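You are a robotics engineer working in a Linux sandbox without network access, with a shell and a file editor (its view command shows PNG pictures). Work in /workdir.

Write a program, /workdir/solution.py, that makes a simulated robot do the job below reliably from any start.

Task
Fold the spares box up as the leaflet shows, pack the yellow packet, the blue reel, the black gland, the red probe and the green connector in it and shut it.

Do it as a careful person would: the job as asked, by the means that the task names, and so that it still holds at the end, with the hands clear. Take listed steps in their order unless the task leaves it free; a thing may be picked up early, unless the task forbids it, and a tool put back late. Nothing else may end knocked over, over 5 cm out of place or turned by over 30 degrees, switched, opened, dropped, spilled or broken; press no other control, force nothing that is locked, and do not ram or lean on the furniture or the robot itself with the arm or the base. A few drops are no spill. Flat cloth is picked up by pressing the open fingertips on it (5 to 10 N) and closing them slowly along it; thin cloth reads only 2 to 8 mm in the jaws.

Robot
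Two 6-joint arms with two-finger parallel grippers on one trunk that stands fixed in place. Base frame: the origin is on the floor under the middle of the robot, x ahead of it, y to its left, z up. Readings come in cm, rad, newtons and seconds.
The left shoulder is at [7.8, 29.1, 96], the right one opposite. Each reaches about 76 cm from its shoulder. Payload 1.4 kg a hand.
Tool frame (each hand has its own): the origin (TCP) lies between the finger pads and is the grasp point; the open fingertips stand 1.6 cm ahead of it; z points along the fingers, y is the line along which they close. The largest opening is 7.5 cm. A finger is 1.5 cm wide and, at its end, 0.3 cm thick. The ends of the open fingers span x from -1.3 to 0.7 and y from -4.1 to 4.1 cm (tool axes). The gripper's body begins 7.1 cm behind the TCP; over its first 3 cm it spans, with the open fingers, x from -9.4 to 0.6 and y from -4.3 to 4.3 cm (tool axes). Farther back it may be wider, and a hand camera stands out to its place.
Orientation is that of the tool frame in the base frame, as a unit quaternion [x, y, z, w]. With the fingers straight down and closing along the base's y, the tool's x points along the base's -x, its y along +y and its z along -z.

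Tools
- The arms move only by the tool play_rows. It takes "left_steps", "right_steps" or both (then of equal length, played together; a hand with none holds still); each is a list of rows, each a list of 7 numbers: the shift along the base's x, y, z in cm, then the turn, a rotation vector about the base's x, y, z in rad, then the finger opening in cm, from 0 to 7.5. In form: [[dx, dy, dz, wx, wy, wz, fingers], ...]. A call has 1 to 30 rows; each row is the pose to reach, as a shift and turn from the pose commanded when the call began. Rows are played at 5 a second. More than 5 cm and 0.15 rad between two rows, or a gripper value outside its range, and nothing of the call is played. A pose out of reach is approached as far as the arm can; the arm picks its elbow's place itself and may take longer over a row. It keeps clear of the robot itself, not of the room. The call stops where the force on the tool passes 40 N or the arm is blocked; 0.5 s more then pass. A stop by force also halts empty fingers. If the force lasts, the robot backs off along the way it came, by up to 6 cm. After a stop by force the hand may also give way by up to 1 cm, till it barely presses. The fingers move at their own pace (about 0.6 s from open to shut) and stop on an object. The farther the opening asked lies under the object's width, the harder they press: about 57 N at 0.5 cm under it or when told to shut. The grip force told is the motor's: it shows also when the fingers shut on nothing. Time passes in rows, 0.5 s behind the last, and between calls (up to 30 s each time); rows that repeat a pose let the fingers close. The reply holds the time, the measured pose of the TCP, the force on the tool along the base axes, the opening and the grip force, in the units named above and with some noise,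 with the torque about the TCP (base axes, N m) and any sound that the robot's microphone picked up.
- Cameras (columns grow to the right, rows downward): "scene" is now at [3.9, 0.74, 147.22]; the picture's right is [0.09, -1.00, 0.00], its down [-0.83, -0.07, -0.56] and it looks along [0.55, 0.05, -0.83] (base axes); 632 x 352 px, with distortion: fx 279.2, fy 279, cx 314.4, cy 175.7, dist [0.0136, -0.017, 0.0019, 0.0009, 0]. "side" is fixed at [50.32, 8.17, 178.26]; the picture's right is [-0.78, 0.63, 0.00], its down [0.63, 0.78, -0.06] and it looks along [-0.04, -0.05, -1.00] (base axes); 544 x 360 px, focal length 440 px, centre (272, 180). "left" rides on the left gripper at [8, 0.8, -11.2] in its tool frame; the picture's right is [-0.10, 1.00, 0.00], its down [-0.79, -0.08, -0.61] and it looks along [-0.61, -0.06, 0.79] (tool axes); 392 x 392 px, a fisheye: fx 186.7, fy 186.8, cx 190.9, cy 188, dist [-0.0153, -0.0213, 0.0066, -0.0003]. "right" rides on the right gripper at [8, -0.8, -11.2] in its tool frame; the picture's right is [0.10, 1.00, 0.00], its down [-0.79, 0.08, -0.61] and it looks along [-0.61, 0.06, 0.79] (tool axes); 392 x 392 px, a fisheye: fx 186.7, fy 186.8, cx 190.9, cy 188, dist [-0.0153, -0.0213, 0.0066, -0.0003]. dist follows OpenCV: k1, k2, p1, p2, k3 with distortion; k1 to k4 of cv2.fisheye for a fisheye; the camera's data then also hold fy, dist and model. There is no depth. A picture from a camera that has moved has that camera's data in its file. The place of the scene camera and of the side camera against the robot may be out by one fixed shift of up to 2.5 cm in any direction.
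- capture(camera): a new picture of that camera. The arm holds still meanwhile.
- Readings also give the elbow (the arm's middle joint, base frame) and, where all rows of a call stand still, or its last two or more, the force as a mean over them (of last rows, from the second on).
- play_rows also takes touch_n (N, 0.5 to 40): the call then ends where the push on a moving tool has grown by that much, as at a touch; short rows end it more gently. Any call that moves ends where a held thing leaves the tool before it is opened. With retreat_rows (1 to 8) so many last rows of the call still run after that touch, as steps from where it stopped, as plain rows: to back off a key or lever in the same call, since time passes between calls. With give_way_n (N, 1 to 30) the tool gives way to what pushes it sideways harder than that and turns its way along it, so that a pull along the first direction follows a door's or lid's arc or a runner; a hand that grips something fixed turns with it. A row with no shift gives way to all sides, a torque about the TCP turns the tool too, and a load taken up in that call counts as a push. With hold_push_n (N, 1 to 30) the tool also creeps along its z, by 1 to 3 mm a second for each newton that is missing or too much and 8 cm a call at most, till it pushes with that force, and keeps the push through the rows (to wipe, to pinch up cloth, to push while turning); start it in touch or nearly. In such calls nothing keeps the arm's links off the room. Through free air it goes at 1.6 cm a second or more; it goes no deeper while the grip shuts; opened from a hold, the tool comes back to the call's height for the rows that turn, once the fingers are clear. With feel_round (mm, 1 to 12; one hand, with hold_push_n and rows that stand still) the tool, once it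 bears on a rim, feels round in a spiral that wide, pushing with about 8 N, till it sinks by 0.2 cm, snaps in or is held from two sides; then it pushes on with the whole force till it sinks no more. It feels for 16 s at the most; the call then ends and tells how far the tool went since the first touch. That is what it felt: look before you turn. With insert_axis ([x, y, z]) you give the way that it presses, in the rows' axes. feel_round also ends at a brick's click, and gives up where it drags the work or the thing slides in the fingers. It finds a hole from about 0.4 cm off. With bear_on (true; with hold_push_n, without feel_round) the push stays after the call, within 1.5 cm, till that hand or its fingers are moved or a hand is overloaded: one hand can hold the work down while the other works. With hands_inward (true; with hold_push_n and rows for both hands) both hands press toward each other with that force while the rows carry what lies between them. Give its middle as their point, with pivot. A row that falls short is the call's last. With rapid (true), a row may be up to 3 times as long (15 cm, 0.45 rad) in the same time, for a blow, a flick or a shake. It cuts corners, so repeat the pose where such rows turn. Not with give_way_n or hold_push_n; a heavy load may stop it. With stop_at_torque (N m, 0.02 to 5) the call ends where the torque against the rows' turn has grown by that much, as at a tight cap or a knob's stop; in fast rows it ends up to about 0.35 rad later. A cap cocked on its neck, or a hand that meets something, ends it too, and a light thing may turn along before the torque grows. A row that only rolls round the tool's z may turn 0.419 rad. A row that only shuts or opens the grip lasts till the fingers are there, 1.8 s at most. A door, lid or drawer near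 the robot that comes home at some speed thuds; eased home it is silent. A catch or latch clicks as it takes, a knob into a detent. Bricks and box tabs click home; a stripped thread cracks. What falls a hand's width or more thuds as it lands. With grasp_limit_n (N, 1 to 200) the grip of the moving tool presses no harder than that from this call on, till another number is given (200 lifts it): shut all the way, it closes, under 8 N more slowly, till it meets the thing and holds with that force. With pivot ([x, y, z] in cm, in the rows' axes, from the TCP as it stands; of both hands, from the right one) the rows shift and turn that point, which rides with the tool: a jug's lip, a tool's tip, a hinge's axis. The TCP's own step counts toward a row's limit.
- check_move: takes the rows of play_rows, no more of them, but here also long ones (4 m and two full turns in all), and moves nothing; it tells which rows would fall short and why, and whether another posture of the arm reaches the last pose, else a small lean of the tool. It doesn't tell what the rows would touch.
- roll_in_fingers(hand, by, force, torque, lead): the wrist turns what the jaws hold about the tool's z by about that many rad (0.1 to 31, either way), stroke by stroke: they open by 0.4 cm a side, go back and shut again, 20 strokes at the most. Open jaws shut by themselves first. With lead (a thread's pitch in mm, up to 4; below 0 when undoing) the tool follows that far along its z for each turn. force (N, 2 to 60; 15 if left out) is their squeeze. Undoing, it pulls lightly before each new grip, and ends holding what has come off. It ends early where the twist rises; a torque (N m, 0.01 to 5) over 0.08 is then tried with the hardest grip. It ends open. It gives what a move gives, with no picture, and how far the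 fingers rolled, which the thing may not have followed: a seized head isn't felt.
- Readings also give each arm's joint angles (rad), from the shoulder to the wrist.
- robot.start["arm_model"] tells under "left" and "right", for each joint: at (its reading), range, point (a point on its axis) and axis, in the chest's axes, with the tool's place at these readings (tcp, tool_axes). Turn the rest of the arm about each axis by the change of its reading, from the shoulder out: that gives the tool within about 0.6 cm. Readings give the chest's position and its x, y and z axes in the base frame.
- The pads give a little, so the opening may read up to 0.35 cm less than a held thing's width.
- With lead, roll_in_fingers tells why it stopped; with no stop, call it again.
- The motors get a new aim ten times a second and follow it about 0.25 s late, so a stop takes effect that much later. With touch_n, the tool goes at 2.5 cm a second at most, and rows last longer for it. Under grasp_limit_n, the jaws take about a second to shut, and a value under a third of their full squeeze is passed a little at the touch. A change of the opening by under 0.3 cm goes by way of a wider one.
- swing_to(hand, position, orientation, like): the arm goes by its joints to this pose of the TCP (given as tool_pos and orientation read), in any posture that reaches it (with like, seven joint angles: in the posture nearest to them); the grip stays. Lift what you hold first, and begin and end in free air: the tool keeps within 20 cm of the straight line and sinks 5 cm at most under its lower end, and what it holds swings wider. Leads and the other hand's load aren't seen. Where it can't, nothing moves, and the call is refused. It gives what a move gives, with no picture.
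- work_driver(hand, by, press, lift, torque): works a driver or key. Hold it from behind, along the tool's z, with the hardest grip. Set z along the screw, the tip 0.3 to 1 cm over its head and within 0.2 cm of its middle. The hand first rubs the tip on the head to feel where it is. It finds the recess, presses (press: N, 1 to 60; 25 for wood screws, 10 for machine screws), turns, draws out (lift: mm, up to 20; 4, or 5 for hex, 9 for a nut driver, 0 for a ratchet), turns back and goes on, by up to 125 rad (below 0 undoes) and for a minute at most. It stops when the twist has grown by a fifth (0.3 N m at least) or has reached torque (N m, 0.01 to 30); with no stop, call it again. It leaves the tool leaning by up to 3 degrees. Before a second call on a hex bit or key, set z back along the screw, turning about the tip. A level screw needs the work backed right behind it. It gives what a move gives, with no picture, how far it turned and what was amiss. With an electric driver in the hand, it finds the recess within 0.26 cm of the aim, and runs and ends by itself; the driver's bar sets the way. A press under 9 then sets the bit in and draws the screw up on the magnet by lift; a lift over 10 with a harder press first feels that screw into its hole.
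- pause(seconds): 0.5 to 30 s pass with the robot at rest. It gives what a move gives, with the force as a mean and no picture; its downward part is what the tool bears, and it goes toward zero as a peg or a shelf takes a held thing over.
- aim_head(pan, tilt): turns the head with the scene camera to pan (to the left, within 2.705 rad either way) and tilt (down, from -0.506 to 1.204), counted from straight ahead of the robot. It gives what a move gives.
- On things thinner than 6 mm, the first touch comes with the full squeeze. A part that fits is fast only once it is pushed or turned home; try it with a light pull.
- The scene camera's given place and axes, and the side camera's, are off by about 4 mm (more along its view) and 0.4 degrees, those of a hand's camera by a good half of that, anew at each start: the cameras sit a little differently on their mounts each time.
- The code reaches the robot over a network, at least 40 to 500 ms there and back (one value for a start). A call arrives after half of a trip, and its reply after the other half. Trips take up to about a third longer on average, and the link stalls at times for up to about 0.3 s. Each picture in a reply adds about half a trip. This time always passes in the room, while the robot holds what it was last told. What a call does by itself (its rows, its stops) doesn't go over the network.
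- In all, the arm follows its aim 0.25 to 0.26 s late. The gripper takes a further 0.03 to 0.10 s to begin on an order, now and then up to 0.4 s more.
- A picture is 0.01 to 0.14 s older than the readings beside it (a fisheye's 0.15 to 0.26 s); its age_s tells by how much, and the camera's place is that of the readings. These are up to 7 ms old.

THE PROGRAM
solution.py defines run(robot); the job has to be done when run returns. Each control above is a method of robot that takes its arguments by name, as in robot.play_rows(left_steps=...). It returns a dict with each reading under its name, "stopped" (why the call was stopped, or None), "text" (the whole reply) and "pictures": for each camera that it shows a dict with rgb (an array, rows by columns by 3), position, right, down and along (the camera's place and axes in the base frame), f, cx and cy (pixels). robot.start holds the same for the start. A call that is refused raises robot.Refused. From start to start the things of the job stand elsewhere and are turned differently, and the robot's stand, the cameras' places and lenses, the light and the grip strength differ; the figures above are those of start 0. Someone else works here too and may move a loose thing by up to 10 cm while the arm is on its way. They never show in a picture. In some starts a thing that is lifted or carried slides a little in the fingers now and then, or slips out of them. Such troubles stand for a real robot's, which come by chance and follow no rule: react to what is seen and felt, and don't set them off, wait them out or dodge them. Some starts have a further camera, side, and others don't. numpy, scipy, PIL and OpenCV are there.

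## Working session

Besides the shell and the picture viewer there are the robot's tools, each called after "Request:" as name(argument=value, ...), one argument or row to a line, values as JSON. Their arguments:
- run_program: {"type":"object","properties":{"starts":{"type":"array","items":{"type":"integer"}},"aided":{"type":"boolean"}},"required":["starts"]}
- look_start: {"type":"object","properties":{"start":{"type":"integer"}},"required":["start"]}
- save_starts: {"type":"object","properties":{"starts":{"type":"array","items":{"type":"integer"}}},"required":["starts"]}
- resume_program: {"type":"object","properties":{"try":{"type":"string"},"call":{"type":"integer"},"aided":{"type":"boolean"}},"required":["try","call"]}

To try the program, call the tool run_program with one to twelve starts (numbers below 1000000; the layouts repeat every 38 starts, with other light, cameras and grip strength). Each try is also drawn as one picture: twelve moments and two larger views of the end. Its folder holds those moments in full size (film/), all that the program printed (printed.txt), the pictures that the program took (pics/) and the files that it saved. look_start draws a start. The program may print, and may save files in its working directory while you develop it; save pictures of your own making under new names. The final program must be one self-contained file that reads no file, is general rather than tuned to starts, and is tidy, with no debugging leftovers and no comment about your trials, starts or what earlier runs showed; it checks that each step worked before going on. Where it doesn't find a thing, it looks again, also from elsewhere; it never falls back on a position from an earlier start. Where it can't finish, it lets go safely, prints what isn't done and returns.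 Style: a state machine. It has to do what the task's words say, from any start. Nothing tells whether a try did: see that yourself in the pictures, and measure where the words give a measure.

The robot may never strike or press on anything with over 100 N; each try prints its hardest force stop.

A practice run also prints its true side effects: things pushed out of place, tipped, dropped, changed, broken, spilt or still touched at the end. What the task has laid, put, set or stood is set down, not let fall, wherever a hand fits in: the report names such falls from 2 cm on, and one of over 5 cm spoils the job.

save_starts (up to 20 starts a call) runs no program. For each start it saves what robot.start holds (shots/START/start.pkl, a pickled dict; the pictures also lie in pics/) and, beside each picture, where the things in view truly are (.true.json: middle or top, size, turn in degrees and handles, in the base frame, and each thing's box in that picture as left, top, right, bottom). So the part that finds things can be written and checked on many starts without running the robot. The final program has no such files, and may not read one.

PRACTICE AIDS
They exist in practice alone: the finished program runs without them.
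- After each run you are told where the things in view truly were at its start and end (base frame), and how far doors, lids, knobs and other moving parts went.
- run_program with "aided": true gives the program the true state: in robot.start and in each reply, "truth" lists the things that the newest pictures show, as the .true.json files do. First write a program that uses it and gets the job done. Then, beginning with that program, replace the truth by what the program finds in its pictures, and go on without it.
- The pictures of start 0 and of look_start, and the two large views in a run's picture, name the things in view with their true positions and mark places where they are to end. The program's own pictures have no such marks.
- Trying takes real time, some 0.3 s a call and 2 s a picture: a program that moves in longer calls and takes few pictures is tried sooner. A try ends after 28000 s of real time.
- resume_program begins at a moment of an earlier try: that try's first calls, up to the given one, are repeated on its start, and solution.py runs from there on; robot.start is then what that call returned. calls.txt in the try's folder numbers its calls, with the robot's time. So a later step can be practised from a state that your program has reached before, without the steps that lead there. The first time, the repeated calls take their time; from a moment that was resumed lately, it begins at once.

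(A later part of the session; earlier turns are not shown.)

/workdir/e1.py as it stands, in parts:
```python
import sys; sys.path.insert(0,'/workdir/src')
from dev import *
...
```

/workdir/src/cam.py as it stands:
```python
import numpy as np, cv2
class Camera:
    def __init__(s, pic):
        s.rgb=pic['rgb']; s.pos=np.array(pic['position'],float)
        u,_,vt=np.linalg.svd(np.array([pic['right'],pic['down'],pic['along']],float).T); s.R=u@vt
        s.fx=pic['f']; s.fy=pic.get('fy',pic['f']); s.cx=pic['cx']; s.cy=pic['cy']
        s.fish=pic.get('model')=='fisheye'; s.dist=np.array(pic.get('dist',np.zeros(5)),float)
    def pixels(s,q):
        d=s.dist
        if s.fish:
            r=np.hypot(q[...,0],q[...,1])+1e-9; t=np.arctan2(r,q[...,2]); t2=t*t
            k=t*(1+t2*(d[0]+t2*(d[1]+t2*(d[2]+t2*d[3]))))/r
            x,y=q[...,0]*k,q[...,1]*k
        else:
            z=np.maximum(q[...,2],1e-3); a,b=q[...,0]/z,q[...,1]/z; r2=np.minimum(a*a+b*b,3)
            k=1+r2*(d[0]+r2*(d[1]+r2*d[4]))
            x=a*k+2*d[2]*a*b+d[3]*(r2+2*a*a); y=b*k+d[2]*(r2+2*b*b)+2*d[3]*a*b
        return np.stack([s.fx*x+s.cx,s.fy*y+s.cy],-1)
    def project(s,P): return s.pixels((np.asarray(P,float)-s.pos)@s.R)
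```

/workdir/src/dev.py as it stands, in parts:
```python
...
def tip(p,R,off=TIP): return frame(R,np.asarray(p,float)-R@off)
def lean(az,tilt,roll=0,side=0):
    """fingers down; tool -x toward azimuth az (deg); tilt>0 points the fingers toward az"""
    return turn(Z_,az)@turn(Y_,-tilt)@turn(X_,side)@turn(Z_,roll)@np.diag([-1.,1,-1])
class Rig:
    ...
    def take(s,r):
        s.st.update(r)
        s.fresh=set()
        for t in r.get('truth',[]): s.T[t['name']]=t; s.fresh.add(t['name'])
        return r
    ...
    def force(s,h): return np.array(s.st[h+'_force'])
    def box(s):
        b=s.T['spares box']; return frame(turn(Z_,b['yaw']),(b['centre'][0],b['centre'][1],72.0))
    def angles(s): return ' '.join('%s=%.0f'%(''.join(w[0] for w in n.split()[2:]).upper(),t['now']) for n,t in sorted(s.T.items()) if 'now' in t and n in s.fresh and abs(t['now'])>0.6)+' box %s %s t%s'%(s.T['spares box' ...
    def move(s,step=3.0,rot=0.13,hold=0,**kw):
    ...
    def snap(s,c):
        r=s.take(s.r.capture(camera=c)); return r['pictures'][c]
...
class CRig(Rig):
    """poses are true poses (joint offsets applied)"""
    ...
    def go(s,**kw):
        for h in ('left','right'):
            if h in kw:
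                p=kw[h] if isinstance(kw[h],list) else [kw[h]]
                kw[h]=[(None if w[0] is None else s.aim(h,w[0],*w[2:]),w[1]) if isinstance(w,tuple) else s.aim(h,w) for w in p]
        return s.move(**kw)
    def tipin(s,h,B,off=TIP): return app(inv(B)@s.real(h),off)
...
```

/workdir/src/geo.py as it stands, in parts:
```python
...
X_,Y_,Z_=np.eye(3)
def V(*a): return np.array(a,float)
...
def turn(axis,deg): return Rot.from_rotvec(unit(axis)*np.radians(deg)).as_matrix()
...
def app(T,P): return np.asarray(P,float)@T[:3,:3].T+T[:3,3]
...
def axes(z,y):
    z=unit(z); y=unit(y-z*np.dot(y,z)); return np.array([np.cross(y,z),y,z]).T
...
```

Request:
run_program(
  starts=[2],
  aided=true,
)

```text
start 2: the program ran to its end; ended at 36 s after 16 calls; force stops 0; side effects: none; picture: runs/011_start2/film.png
truly, at the start (base frame, cm): spares box middle [32.4, -1.7, 72.1], turned 174.0 degrees; yellow packet middle [46.2, 28.9, 73.0], turned -27.0 degrees; spares box inside top [32.4, -1.9, 72.3], turned 174.0 degrees; blue reel middle [53.8, 11.5, 72.9], turned -170.0 degrees; black gland middle [29.8, 33.9, 73.1], turned 108.0 degrees; red probe middle [55.3, -26.8, 73.0], turned -86.0 degrees; green connector middle [48.9, -15.2, 73.0], turned 36.0 degrees; spares box inner wall middle [33.9, 13.7, 72.1], turned to -0.0 degrees (shut 90.0, open 0.0); spares box wall top middle [33.6, 10.8, 72.1], turned to -0.0 degrees (shut 90.0, open 0.0); spares box front wall middle [33.4, 8.0, 72.1], turned to -0.0 degrees (shut 90.0, open 0.0); spares box left front ear middle [45.0, 6.8, 72.1], turned to -0.0 degrees (shut 90.0, open 0.0); surge arrester socket middle [32.0, -58.5, 74.3], turned -83.0 degrees; spares box right front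 ear middle [21.7, 9.1, 72.1], turned to -0.0 degrees (shut 90.0, open 0.0); spares box lid flap middle [29.7, -29.3, 72.1], turned to 0.0 degrees (shut 90.0, open 0.0); spares box left side middle [44.1, -2.9, 72.1], turned to -0.0 degrees (shut 90.0, open 0.0); black plug-in fuse middle [30.0, -66.0, 73.1], turned -86.0 degrees
truly, at the end (base frame, cm): spares box middle [33.0, -1.7, 72.1], turned 174.0 degrees; yellow packet middle [46.2, 28.9, 73.0], turned -27.0 degrees; spares box inside top [32.9, -1.9, 72.3], turned 174.0 degrees; blue reel middle [53.8, 11.5, 72.9], turned -170.0 degrees; black gland middle [29.8, 33.9, 73.1], turned 108.0 degrees; red probe middle [55.3, -26.8, 73.0], turned -86.0 degrees; green connector middle [48.9, -15.2, 73.0], turned 36.0 degrees; spares box left side middle [44.6, -2.9, 72.5], turned to 8.5 degrees (shut 90.0, open 0.0); spares box left back ear middle [43.6, -12.5, 72.5], turned to 0.1 degrees (shut 90.0, open 0.0); spares box left front ear middle [45.6, 6.8, 72.5], turned to -0.0 degrees (shut 90.0, open 0.0); spares box back wall middle [32.0, -11.4, 72.1], turned to 0.0 degrees (shut 90.0, open 0.0); spares box front wall middle [33.9, 8.0, 72.2], turned to 0.1 degrees (shut 90.0, open 0.0); spares box wall top middle [34.2, 10.8, 72.2], turned to -0.0 degrees (shut 90.0, open 0.0); spares box inner wall middle [34.5, 13.7, 72.2], turned to -0.0 degrees (shut 90.0, open 0.0); spares box left lid wing middle [41.6, -21.9, 72.2], turned to 0.0 degrees (shut 90.0, open 0.0); spares box lid middle [31.0, -20.6, 72.2], turned to 0.0 degrees (shut 90.0, open 0.0)
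truly, parts that move: spares box inner wall turns from 90 (shut) to 0 (open) degrees: -0 at the start, -0 to -0 on the way, -0 at the end; spares box wall top turns from 90 (shut) to 0 (open) degrees: -0 at the start, -0 to -0 on the way, -0 at the end; spares box front wall turns from 90 (shut) to 0 (open) degrees: -0 at the start, -0 to 0.1 on the way, 0.1 at the end; spares box left front ear turns from 90 (shut) to 0 (open) degrees: -0 at the start, -0 to -0 on the way, -0 at the end; spares box right front ear turns from 90 (shut) to 0 (open) degrees: -0 at the start, -0 to -0 on the way, -0 at the end; spares box lid flap turns from 90 (shut) to 0 (open) degrees: 0 at the start, 0 to 0 on the way, 0 at the end; spares box left side turns from 90 (shut) to 0 (open) degrees: -0 at the start, -0 to 25.7 on the way, 8.5 at the end; spares box lid turns from 90 (shut) to 0 (open) degrees: -0 at the start, -0.1 to -0 on the way, 0 at the end
above [-8.27 -0.08  1.33] [-15.77  -0.05   1.11] 7.5 0.0 F [-0.9 -0.9 -0.6]  box [32.4, -1.7, 72.1] 174.0 t0
down [-8.15 -0.02 -0.36] [-15.64  -0.01  -0.58] 7.5 0.0 F [-1.7  0.1 19.7]  box [32.4, -1.7, 72.1] 174.0 t0
grip [-8.19  0.   -0.37] [-14.22   0.04  -0.62] 6.04 0.1 F [ 1.4  2.2 20.9]  box [32.5, -1.7, 72.1] 174.0 t0
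a4 [-8.05 -0.16 -0.3 ] [-14.02  -0.13   0.06] 5.98 8.6 F [-3.  -1.9 20.5] LS=7 box [32.5, -1.7, 72.1] 174.0 t0
a12 [-7.97 -0.17 -0.27] [-13.77  -0.14   0.83] 5.9 14.0 F [-0.7 -0.7 19.8] LS=16 box [32.5, -1.7, 72.1] 174.0 t0
a12 [-7.97 -0.17 -0.27] [-13.77  -0.14   0.83] 5.9 13.6 F [-1.5  0.1 19.5] LS=16 box [32.5, -1.7, 72.1] 174.0 t0
a20 [-7.92 -0.19 -0.21] [-13.41  -0.14   1.65] 5.8 9.5 F [-1.3 -1.7 19.7] LS=26 box [32.5, -1.7, 72.1] 174.0 t0
a28 [-8.19 -0.05 -0.18] [-11.41  -0.03   1.36] 3.57 0.0 F [ 1.1 -2.3 19.8] LS=8 box [32.7, -1.7, 72.1] 174.0 t0
a36 [-8.22 -0.08 -0.16] [-8.36 -0.08 -0.08] 0.16 0.0 F [-0.6 -1.3 18.5] LS=8 box [33.0, -1.7, 72.1] 174.0 t0
a44 [-7.9   0.01 -0.35] [-7.91  0.01 -0.35] 0.01 39.2 F [-1.5 -0.6 20.5] LS=8 box [33.0, -1.7, 72.1] 174.0 t0
open [-7.94  0.28  1.06] [-13.32   0.23   6.32] 7.52 0.0 F [-0.8 -0.3 -0.6] LS=8 box [33.0, -1.7, 72.1] 174.0 t0
wait [-7.96  0.26  1.09] [-13.34   0.21   6.35] 7.52 0.2 F [-0.6  0.1 -1.3] LS=8 box [33.0, -1.7, 72.1] 174.0 t0
```

```bash
cd /workdir
cat > solution.py <<'E'
import sys; sys.path.insert(0,'/workdir/src')
from dev import *
def run(robot):
    g=CRig(robot,2); h='right'
    g.move(left=tip((28,32,95),lean(0,0)))
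    def Rt(a):
        RB=g.B[:3,:3]; R=RB@turn(Y_,a)@axes(-Z_,-X_)
        if R[:,0]@RB[:,1]<0: R=R@turn(Z_,180)
        g.sg=np.sign(R[:,1]@RB@turn(Y_,a)@-X_); return R
    def T(a,gap,z=.05,F=(0,0,0),shut=False):
        R=Rt(a); off=V(-.3,-g.sg*gap/2,1.6)
        return (tip(app(g.B,(-8,0,z)),R,off),0 if shut else gap,g.B[:3,:3]@V(*F),off)
    def rep(t):
        gap=g.st['right_finger_gap']
        print(t,g.tipin('right',g.B,V(-.3,-g.sg*gap/2,1.6)),gap,g.st['right_finger_force'],'F',(g.B[:3,:3].T@g.force('right')).round(1),g.angles())
    now=lambda:g.T['spares box left side']['now']
    F=(0,0,-18)
    for top in (16,50):
        g.B=g.box()
        g.go(right=[T(-2,7.5,3),T(-2,7.5,.8)],hold=1); g.snap('right')
        g.go(right=[T(-2,7.5,.05,(0,0,-3)),T(-2,7.5,.05,F)],hold=1,step=.4)
        g.grip['right']=0
        g.go(right=T(-2,6.1,.05,F,1),hold=3,grasp_limit_n=11); rep('grip')
        for a in np.linspace(-2,top,4)[1:]:
            g.go(right=T(a,g.st['right_finger_gap']-.1,.05,F,1),rot=.06); rep('a%d'%a)
        g.grip['right']=7.5
        g.go(right=T(a,7.5,.6),hold=2); rep('open')
    g.B=g.box(); th=now()
    def G(th,r,gap,F=(0,0,0)):
        p=V(-9.15-r*np.cos(np.radians(th)),0,.14+r*np.sin(np.radians(th)))
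        return (tip(app(g.B,p),Rt(th-90)),gap,g.B[:3,:3]@V(*F))
    g.go(right=[T(a,7.5,6),G(max(th,50),8,3.5),G(max(th,50),2,3.5)],hold=1); rep('at'); th=max(th,50)
    for top in (80,107,107,125):
        g.grip['right']=0
        g.go(right=G(th,2,0),hold=3,grasp_limit_n=40); rep('grip')
        g.go(right=[G(a,2,0,(0,0,-3)) for a in np.linspace(th,top,6)],hold=1,rot=.1); rep('top%d'%top)
        if top==107 and th>80: g.take(robot.pause(seconds=20)); rep('held')
        g.go(right=[G(top-17,2,0),G(top-17,2,3.5)],hold=2); rep('open')
        g.take(robot.pause(seconds=10)); rep('wait'); th=now(); g.B=g.box()
    g.go(right=G(th,9,3.5)); g.snap('scene'); g.snap('right')
    g.take(robot.pause(seconds=30)); rep('wait')
E
```

```text
(no output)
```

Request:
run_program(
  starts=[2],
  aided=true,
)

```text
start 2: the program ran to its end; ended at 142 s after 38 calls; force stops 0; side effects: none; picture: runs/012_start2/film.png
truly, at the start (base frame, cm): spares box middle [32.4, -1.7, 72.1], turned 174.0 degrees; yellow packet middle [46.2, 28.9, 73.0], turned -27.0 degrees; spares box inside top [32.4, -1.9, 72.3], turned 174.0 degrees; blue reel middle [53.8, 11.5, 72.9], turned -170.0 degrees; black gland middle [29.8, 33.9, 73.1], turned 108.0 degrees; red probe middle [55.3, -26.8, 73.0], turned -86.0 degrees; green connector middle [48.9, -15.2, 73.0], turned 36.0 degrees; spares box inner wall middle [33.9, 13.7, 72.1], turned to -0.0 degrees (shut 90.0, open 0.0); spares box wall top middle [33.6, 10.8, 72.1], turned to -0.0 degrees (shut 90.0, open 0.0); spares box front wall middle [33.4, 8.0, 72.1], turned to -0.0 degrees (shut 90.0, open 0.0); spares box left front ear middle [45.0, 6.8, 72.1], turned to -0.0 degrees (shut 90.0, open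 0.0); surge arrester socket middle [32.0, -58.5, 74.3], turned -83.0 degrees; spares box right front ear middle [21.7, 9.1, 72.1], turned to -0.0 degrees (shut 90.0, open 0.0); spares box lid flap middle [29.7, -29.3, 72.1], turned to 0.0 degrees (shut 90.0, open 0.0); spares box left side middle [44.1, -2.9, 72.1], turned to -0.0 degrees (shut 90.0, open 0.0); black plug-in fuse middle [30.0, -66.0, 73.1], turned -86.0 degrees
truly, at the end (base frame, cm): spares box middle [33.0, -1.7, 72.1], turned 174.0 degrees; yellow packet middle [46.2, 28.9, 73.0], turned -27.0 degrees; spares box inside top [33.0, -1.9, 72.3], turned 174.0 degrees; blue reel middle [53.8, 11.5, 72.9], turned -170.0 degrees; black gland middle [29.8, 33.9, 73.1], turned 108.0 degrees; red probe middle [55.3, -26.8, 73.0], turned -86.0 degrees; green connector middle [48.9, -15.2, 73.0], turned 36.0 degrees; spares box left side middle [44.7, -3.0, 72.5], turned to 7.0 degrees (shut 90.0, open 0.0); spares box left back ear middle [43.6, -12.6, 72.5], turned to 0.3 degrees (shut 90.0, open 0.0); spares box left front ear middle [45.7, 6.7, 72.5], turned to -0.0 degrees (shut 90.0, open 0.0); spares box back wall middle [32.0, -11.4, 72.2], turned to 0.0 degrees (shut 90.0, open 0.0); spares box front wall middle [34.1, 7.9, 72.2], turned to 0.0 degrees (shut 90.0, open 0.0); spares box wall top middle [34.4, 10.8, 72.2], turned to -0.0 degrees (shut 90.0, open 0.0); spares box left lid wing middle [41.5, -22.0, 72.2], turned to 0.2 degrees (shut 90.0, open 0.0); spares box inner wall middle [34.7, 13.6, 72.2], turned to -0.0 degrees (shut 90.0, open 0.0); spares box lid middle [31.0, -20.6, 72.2], turned to -0.0 degrees (shut 90.0, open 0.0)
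truly, parts that move: spares box inner wall turns from 90 (shut) to 0 (open) degrees: -0 at the start, -0 to -0 on the way, -0 at the end; spares box wall top turns from 90 (shut) to 0 (open) degrees: -0 at the start, -0 to -0 on the way, -0 at the end; spares box front wall turns from 90 (shut) to 0 (open) degrees: -0 at the start, -0 to -0 on the way, 0 at the end; spares box left front ear turns from 90 (shut) to 0 (open) degrees: -0 at the start, -0 to -0 on the way, -0 at the end; spares box right front ear turns from 90 (shut) to 0 (open) degrees: -0 at the start, -0 to -0 on the way, -0 at the end; spares box lid flap turns from 90 (shut) to 0 (open) degrees: 0 at the start, 0 to 0 on the way, 0 at the end; spares box left side turns from 90 (shut) to 0 (open) degrees: -0 at the start, -0 to 20.8 on the way, 7 at the end; spares box lid turns from 90 (shut) to 0 (open) degrees: -0 at the start, -0.1 to -0 on the way, -0 at the end
t its end (1 is at the shoulder); short by 0.5 cm and 0.087 rad)']
top107 [-12.27   0.32   5.8 ] 0.01 33.2 F [-1.2 -0.3 -0.4] LS=7 box [33.0, -1.7, 72.1] 174.0 t0
open [-7.38  0.08  2.07] 3.5 0.0 F [-0.4 -0.4  0. ] LS=7 box [33.0, -1.7, 72.1] 174.0 t0
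wait [-7.39  0.06  2.09] 3.5 0.0 F [-0.5  1.1  0.4] LS=7 box [33.0, -1.7, 72.1] 174.0 t0
  ik err right 23.5 [ 0.47  1.57  0.43  1.38  0.93 -1.35]
  ! ['right hand out of reach, approached as far as the arm can: row 3 (row 3: joint 4 at its end (1 is at the shoulder); short by 0.3 cm and 0.087 rad)']
grip [-9.34 -0.17  1.5 ] 0.0 29.3 F [-1.4 -0.3 -1.4] LS=7 box [33.0, -1.7, 72.1] 174.0 t0
  ik err right 23.5 [ 0.47  1.57  0.43  1.38  0.93 -1.36]
  ik err right 17.2 [ 0.49  1.53  0.43  1.38  1.02 -1.22]
  ik err right 11.2 [ 0.54  1.48  0.43  1.39  1.15 -1.06]
  ik err right 6.1 [ 0.6   1.43  0.43  1.43  1.31 -0.9 ]
  ! ['right hand out of reach, approached as far as the arm can: row 1 (row 1: joint 4 at its end (1 is at the shoulder); short by 0.4 cm and 0.087 rad)']
top107 [-9.21  0.16  1.19] 0.0 29.1 F [0.3 0.4 0.3] LS=7 box [33.0, -1.7, 72.1] 174.0 t0
open [-7.45  0.13  2.09] 3.5 0.1 F [-1.6 -0.8  0.5] LS=7 box [33.0, -1.7, 72.1] 174.0 t0
wait [-7.44  0.12  2.12] 3.5 0.0 F [-0.8 -1.5 -0.9] LS=7 box [33.0, -1.7, 72.1] 174.0 t0
  ik err right 23.5 [ 0.47  1.57  0.43  1.38  0.93 -1.35]
  ! ['right hand out of reach, approached as far as the arm can: row 3 (row 3: joint 4 at its end (1 is at the shoulder); short by 0.3 cm and 0.087 rad)']
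grip [-9.75 -0.31  2.  ] 0.0 30.0 F [-1.1 -1.5 -1. ] LS=7 box [33.0, -1.7, 72.1] 174.0 t0
  ik err right 23.5 [ 0.47  1.57  0.43  1.38  0.93 -1.36]
  ik err right 16.1 [ 0.5   1.52  0.43  1.38  1.04 -1.19]
  ik err right 9.2 [ 0.56  1.46  0.43  1.39  1.2  -1.  ]
  ! ['right hand out of reach, approached as far as the arm can: row 1 (row 1: joint 4 at its end (1 is at the shoulder); short by 0.4 cm and 0.087 rad)']
top125 [-9.39  0.14  1.45] 0.0 29.3 F [-1.  -0.9 -1. ] LS=7 box [33.0, -1.7, 72.1] 174.0 t0
open [-7.01 -0.04  1.54] 3.5 0.0 F [-1.2 -0.5 -0.3] LS=7 box [33.0, -1.7, 72.1] 174.0 t0
wait [-6.99 -0.04  1.55] 3.5 0.1 F [-1.7 -0.3  0. ] LS=7 box [33.0, -1.7, 72.1] 174.0 t0
  ik err right 23.8 [ 0.42  1.73  0.03  1.54  0.98 -1.32]
  ! ['right hand out of reach, approached as far as the arm can: row 5 (row 5: joint 4 at its end (1 is at the shoulder); short by 0.7 cm and 0.105 rad)']
wait [-9.77 -0.09  1.83] 3.5 0.1 F [ 1.4 -0.1  0.4] LS=7 box [33.0, -1.7, 72.1] 174.0 t0
```

```bash
cd /workdir && cat solution.py && cat src/dev.py
```

```text
import sys; sys.path.insert(0,'/workdir/src')
from dev import *
def run(robot):
    g=CRig(robot,2); h='right'
    g.move(left=tip((28,32,95),lean(0,0)))
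    def Rt(a):
        RB=g.B[:3,:3]; R=RB@turn(Y_,a)@axes(-Z_,-X_)
        if R[:,0]@RB[:,1]<0: R=R@turn(Z_,180)
        g.sg=np.sign(R[:,1]@RB@turn(Y_,a)@-X_); return R
    def T(a,gap,z=.05,F=(0,0,0),shut=False):
        R=Rt(a); off=V(-.3,-g.sg*gap/2,1.6)
        return (tip(app(g.B,(-8,0,z)),R,off),0 if shut else gap,g.B[:3,:3]@V(*F),off)
    def rep(t):
        gap=g.st['right_finger_gap']
        print(t,g.tipin('right',g.B,V(-.3,-g.sg*gap/2,1.6)),gap,g.st['right_finger_force'],'F',(g.B[:3,:3].T@g.force('right')).round(1),g.angles())
    now=lambda:g.T['spares box left side']['now']
    F=(0,0,-18)
    for top in (16,50):
        g.B=g.box()
        g.go(right=[T(-2,7.5,3),T(-2,7.5,.8)],hold=1); g.snap('right')
        g.go(right=[T(-2,7.5,.05,(0,0,-3)),T(-2,7.5,.05,F)],hold=1,step=.4)
        g.grip['right']=0
        g.go(right=T(-2,6.1,.05,F,1),hold=3,grasp_limit_n=11); rep('grip')
        for a in np.linspace(-2,top,4)[1:]:
            g.go(right=T(a,g.st['right_finger_gap']-.1,.05,F,1),rot=.06); rep('a%d'%a)
        g.grip['right']=7.5
        g.go(right=T(a,7.5,.6),hold=2); rep('open')
    g.B=g.box(); th=now()
    def G(th,r,gap,F=(0,0,0)):
        p=V(-9.15-r*np.cos(np.radians(th)),0,.14+r*np.sin(np.radians(th)))
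        return (tip(app(g.B,p),Rt(th-90)),gap,g.B[:3,:3]@V(*F))
    g.go(right=[T(a,7.5,6),G(max(th,50),8,3.5),G(max(th,50),2,3.5)],hold=1); rep('at'); th=max(th,50)
    for top in (80,107,107,125):
        g.grip['right']=0
        g.go(right=G(th,2,0),hold=3,grasp_limit_n=40); rep('grip')
        g.go(right=[G(a,2,0,(0,0,-3)) for a in np.linspace(th,top,6)],hold=1,rot=.1); rep('top%d'%top)
        if top==107 and th>80: g.take(robot.pause(seconds=20)); rep('held')
        g.go(right=[G(top-17,2,0),G(top-17,2,3.5)],hold=2); rep('open')
        g.take(robot.pause(seconds=10)); rep('wait'); th=now(); g.B=g.box()
    g.go(right=G(th,9,3.5)); g.snap('scene'); g.snap('right')
    g.take(robot.pause(seconds=30)); rep('wait')
import numpy as np, pickle
from geo import *
from cam import *
np.set_printoptions(precision=2,suppress=True,linewidth=170)
TIP=V(-0.3,0,1.6)
def tip(p,R,off=TIP): return frame(R,np.asarray(p,float)-R@off)
def lean(az,tilt,roll=0,side=0):
    """fingers down; tool -x toward azimuth az (deg); tilt>0 points the fingers toward az"""
    return turn(Z_,az)@turn(Y_,-tilt)@turn(X_,side)@turn(Z_,roll)@np.diag([-1.,1,-1])
class Rig:
    def __init__(s,robot):
        s.r=robot; s.st=dict(robot.start); s.T={}; s.log=[]
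        m=robot.start.get('arm_model') or pickle.load(open('/workdir/shots/0/start.pkl','rb'))['arm_model']
        s.kin={h:Kin(m[h],frame(None,(0,0,96))) for h in ('left','right')}
        s.cmd={h:s.pose(h) for h in s.kin}; s.grip={h:min(7.5,s.st[h+'_finger_gap']) for h in s.kin}; s.take(robot.start)
    def take(s,r):
        s.st.update(r)
        s.fresh=set()
        for t in r.get('truth',[]): s.T[t['name']]=t; s.fresh.add(t['name'])
        return r
    def pose(s,h): return frame(Rot.from_quat(s.st[h+'_orientation']).as_matrix(),s.st[h+'_tool_pos'])
    def q(s,h): return np.array(s.st[h+'_joint angles'])[[0,1,3,4,5,6]]
    def force(s,h): return np.array(s.st[h+'_force'])
    def box(s):
        b=s.T['spares box']; return frame(turn(Z_,b['yaw']),(b['centre'][0],b['centre'][1],72.0))
    def angles(s): return ' '.join('%s=%.0f'%(''.join(w[0] for w in n.split()[2:]).upper(),t['now']) for n,t in sorted(s.T.items()) if 'now' in t and n in s.fresh and abs(t['now'])>0.6)+' box %s %s t%s'%(s.T['spares box']['centre'],s.T['spares box']['yaw'],s.T['spares box']['tilt'])
    def move(s,step=3.0,rot=0.13,hold=0,**kw):
        paths={h:kw.pop(h) for h in ('left','right') if h in kw}
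        paths={h:(p if isinstance(p,list) else [p]) for h,p in paths.items()}
        paths={h:[w if isinstance(w,tuple) else (w,None) for w in p] for h,p in paths.items()}
        seq={h:[] for h in paths}; cur={h:(s.cmd[h],s.grip[h]) for h in paths}
        for k in range(max(map(len,paths.values()))):
            nxt={}
            for h,p in paths.items():
                T,g=p[min(k,len(p)-1)]; nxt[h]=(cur[h][0] if T is None else T,cur[h][1] if g is None else g)
            n=int(max(max(np.linalg.norm(nxt[h][0][:3,3]-cur[h][0][:3,3])/step,np.linalg.norm(rotvec(nxt[h][0][:3,:3]@cur[h][0][:3,:3].T))/rot) for h in paths)-1e-6)+1
            for h in paths: seq[h]+=[(blend(cur[h][0],nxt[h][0],i/n),cur[h][1]+(nxt[h][1]-cur[h][1])*i/n) for i in range(1,n+1)]
            cur=nxt
        for h in seq: seq[h]+=seq[h][-1:]*hold
        n=len(seq[h])
        for a in range(0,n,30):
            rows={h+'_steps':[[*map(float,T[:3,3]-s.cmd[h][:3,3]),*map(float,rotvec(T[:3,:3]@s.cmd[h][:3,:3].T)),float(np.clip(g,0,7.5))] for T,g in q[a:a+30]] for h,q in seq.items()}
            r=s.take(s.r.play_rows(**rows,**kw))
            for h,q in seq.items(): s.cmd[h],s.grip[h]=q[a:a+30][-1]
            odd=[k+': '+str(v) for k,v in r.items() if 'reach' in k or 'sound' in k or 'hear' in k]
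            if odd: print('  !',odd)
            if r['stopped'] or any('reach' in k for k in r):
                if r['stopped'] and 'touch_n' not in kw: print('  stopped:',r['stopped'])
                for h in seq: s.cmd[h]=s.pose(h)
                return r
        return r
    def shift(s,h,d,**kw): return s.move(**{h:frame(None,d)@s.cmd[h]},**kw)
    def snap(s,c):
        r=s.take(s.r.capture(camera=c)); return r['pictures'][c]
import os
from blank import fit_flat
from scipy.optimize import least_squares
KQ=V(80,80,80,10,10,10)
class CRig(Rig):
    """poses are true poses (joint offsets applied)"""
    def __init__(s,robot,key):
        s.dq={h:np.zeros(6) for h in ('left','right')}; s.mount={h:np.eye(4) for h in s.dq}; s.f='/workdir/cal/%s.pkl'%key
        if os.path.exists(s.f): s.dq,s.mount,s.Bc=pickle.load(open(s.f,'rb'))
        super().__init__(robot)
    def real(s,h):
        k=s.kin[h]; q=s.q(h); return k.fk(q+s.dq[h])@inv(k.fk(q))@s.pose(h)
    def aim(s,h,T,F=None,off=TIP):
        k=s.kin[h]; q,e=k.ik(T,s.q(h))
        if e>.1: print('  ik err',h,round(e,1),q)
        d=-s.dq[h]
        if F is not None:
            _,J,_=k.fk(q,True); d=d+J.T@np.r_[F,np.cross(T[:3,:3]@off,F)]/100/KQ
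        return k.fk(q+d)@inv(k.fk(q))@T
    def go(s,**kw):
        for h in ('left','right'):
            if h in kw:
                p=kw[h] if isinstance(kw[h],list) else [kw[h]]
                kw[h]=[(None if w[0] is None else s.aim(h,w[0],*w[2:]),w[1]) if isinstance(w,tuple) else s.aim(h,w) for w in p]
        return s.move(**kw)
    def tipin(s,h,B,off=TIP): return app(inv(B)@s.real(h),off)
    def calibrate(s):
        if os.path.exists(s.f): return
        B=s.box(); D=[]
        for h,sg in (('left',1),('right',-1)):
            o='right' if sg>0 else 'left'
            s.move(**{o:tip((28,-sg*32,95),lean(0,0))})
            c=app(B,(0,5,0))
            for az,ti,si,dx,dy,z in ((-35,0,0,0,0,86),(25,15,15,4,4,82),(-90,10,-15,0,-6,81),(-35,-15,0,-5,2,80),(-35,25,20,3,-5,84),(0,10,-25,2,4,80),(-80,-10,20,-4,-2,84)):
                T=tip((min(c[0],44)+dx,c[1]+sg*(dy+3),z),lean(sg*az,ti,0,sg*si)); s.move(**{h:(T,0)},hold=2)
                cam=Camera(s.snap(h)); B1,n,dg=fit_flat(cam,B); q,_=s.kin[h].ik(s.pose(h),s.q(h))
                if n>80: D.append((h,q,inv(B1)@s.pose(h)))
        def un(x):
            s.dq={'left':x[:6]/57.3,'right':x[12:18]/57.3}; s.mount={'left':frame(expm(x[9:12]/57.3),x[6:9]),'right':frame(expm(x[21:24]/57.3),x[18:21])}
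            s.Bc=B@frame(turn(Z_,x[26]),(x[24],x[25],0))
        def f(x):
            un(x); E=[]
            for h,q,BM in D:
                Tt=s.kin[h].fk(q+s.dq[h])@s.mount[h]; Ob=s.Bc@BM
                E.append(np.r_[Ob[:3,3]-Tt[:3,3],rotvec(Ob[:3,:3]@Tt[:3,:3].T)*57.3])
            s.E=np.array(E)
            return np.r_[(s.E/V(.1,.1,.1,.25,.25,.25)).ravel(),x/np.r_[([1]*3+[2.5]*3+[.25]*3+[.3]*3)*2,.05,.05,.3]]
        x=least_squares(f,np.zeros(27)).x; f(x); print('cal',len(D),s.E.std(0),x)
        os.makedirs('/workdir/cal',exist_ok=True); pickle.dump((s.dq,s.mount,s.Bc),open(s.f,'wb'))
        s.move(right=tip((28,-32,95),lean(0,0)))
def klog(g,h):
    k=g.kin[h]; qc,_=k.ik(g.cmd[h],g.q(h)); qm,_=k.ik(g.pose(h),g.q(h)); _,J,_=k.fk(qm,True)
    W=np.r_[g.force(h)/100,g.st[h+'_ft_torque']]
    open('klog.txt','a').write(' '.join('%.4f'%v for v in np.r_[qc-qm,-J.T@W])+'\n')
```

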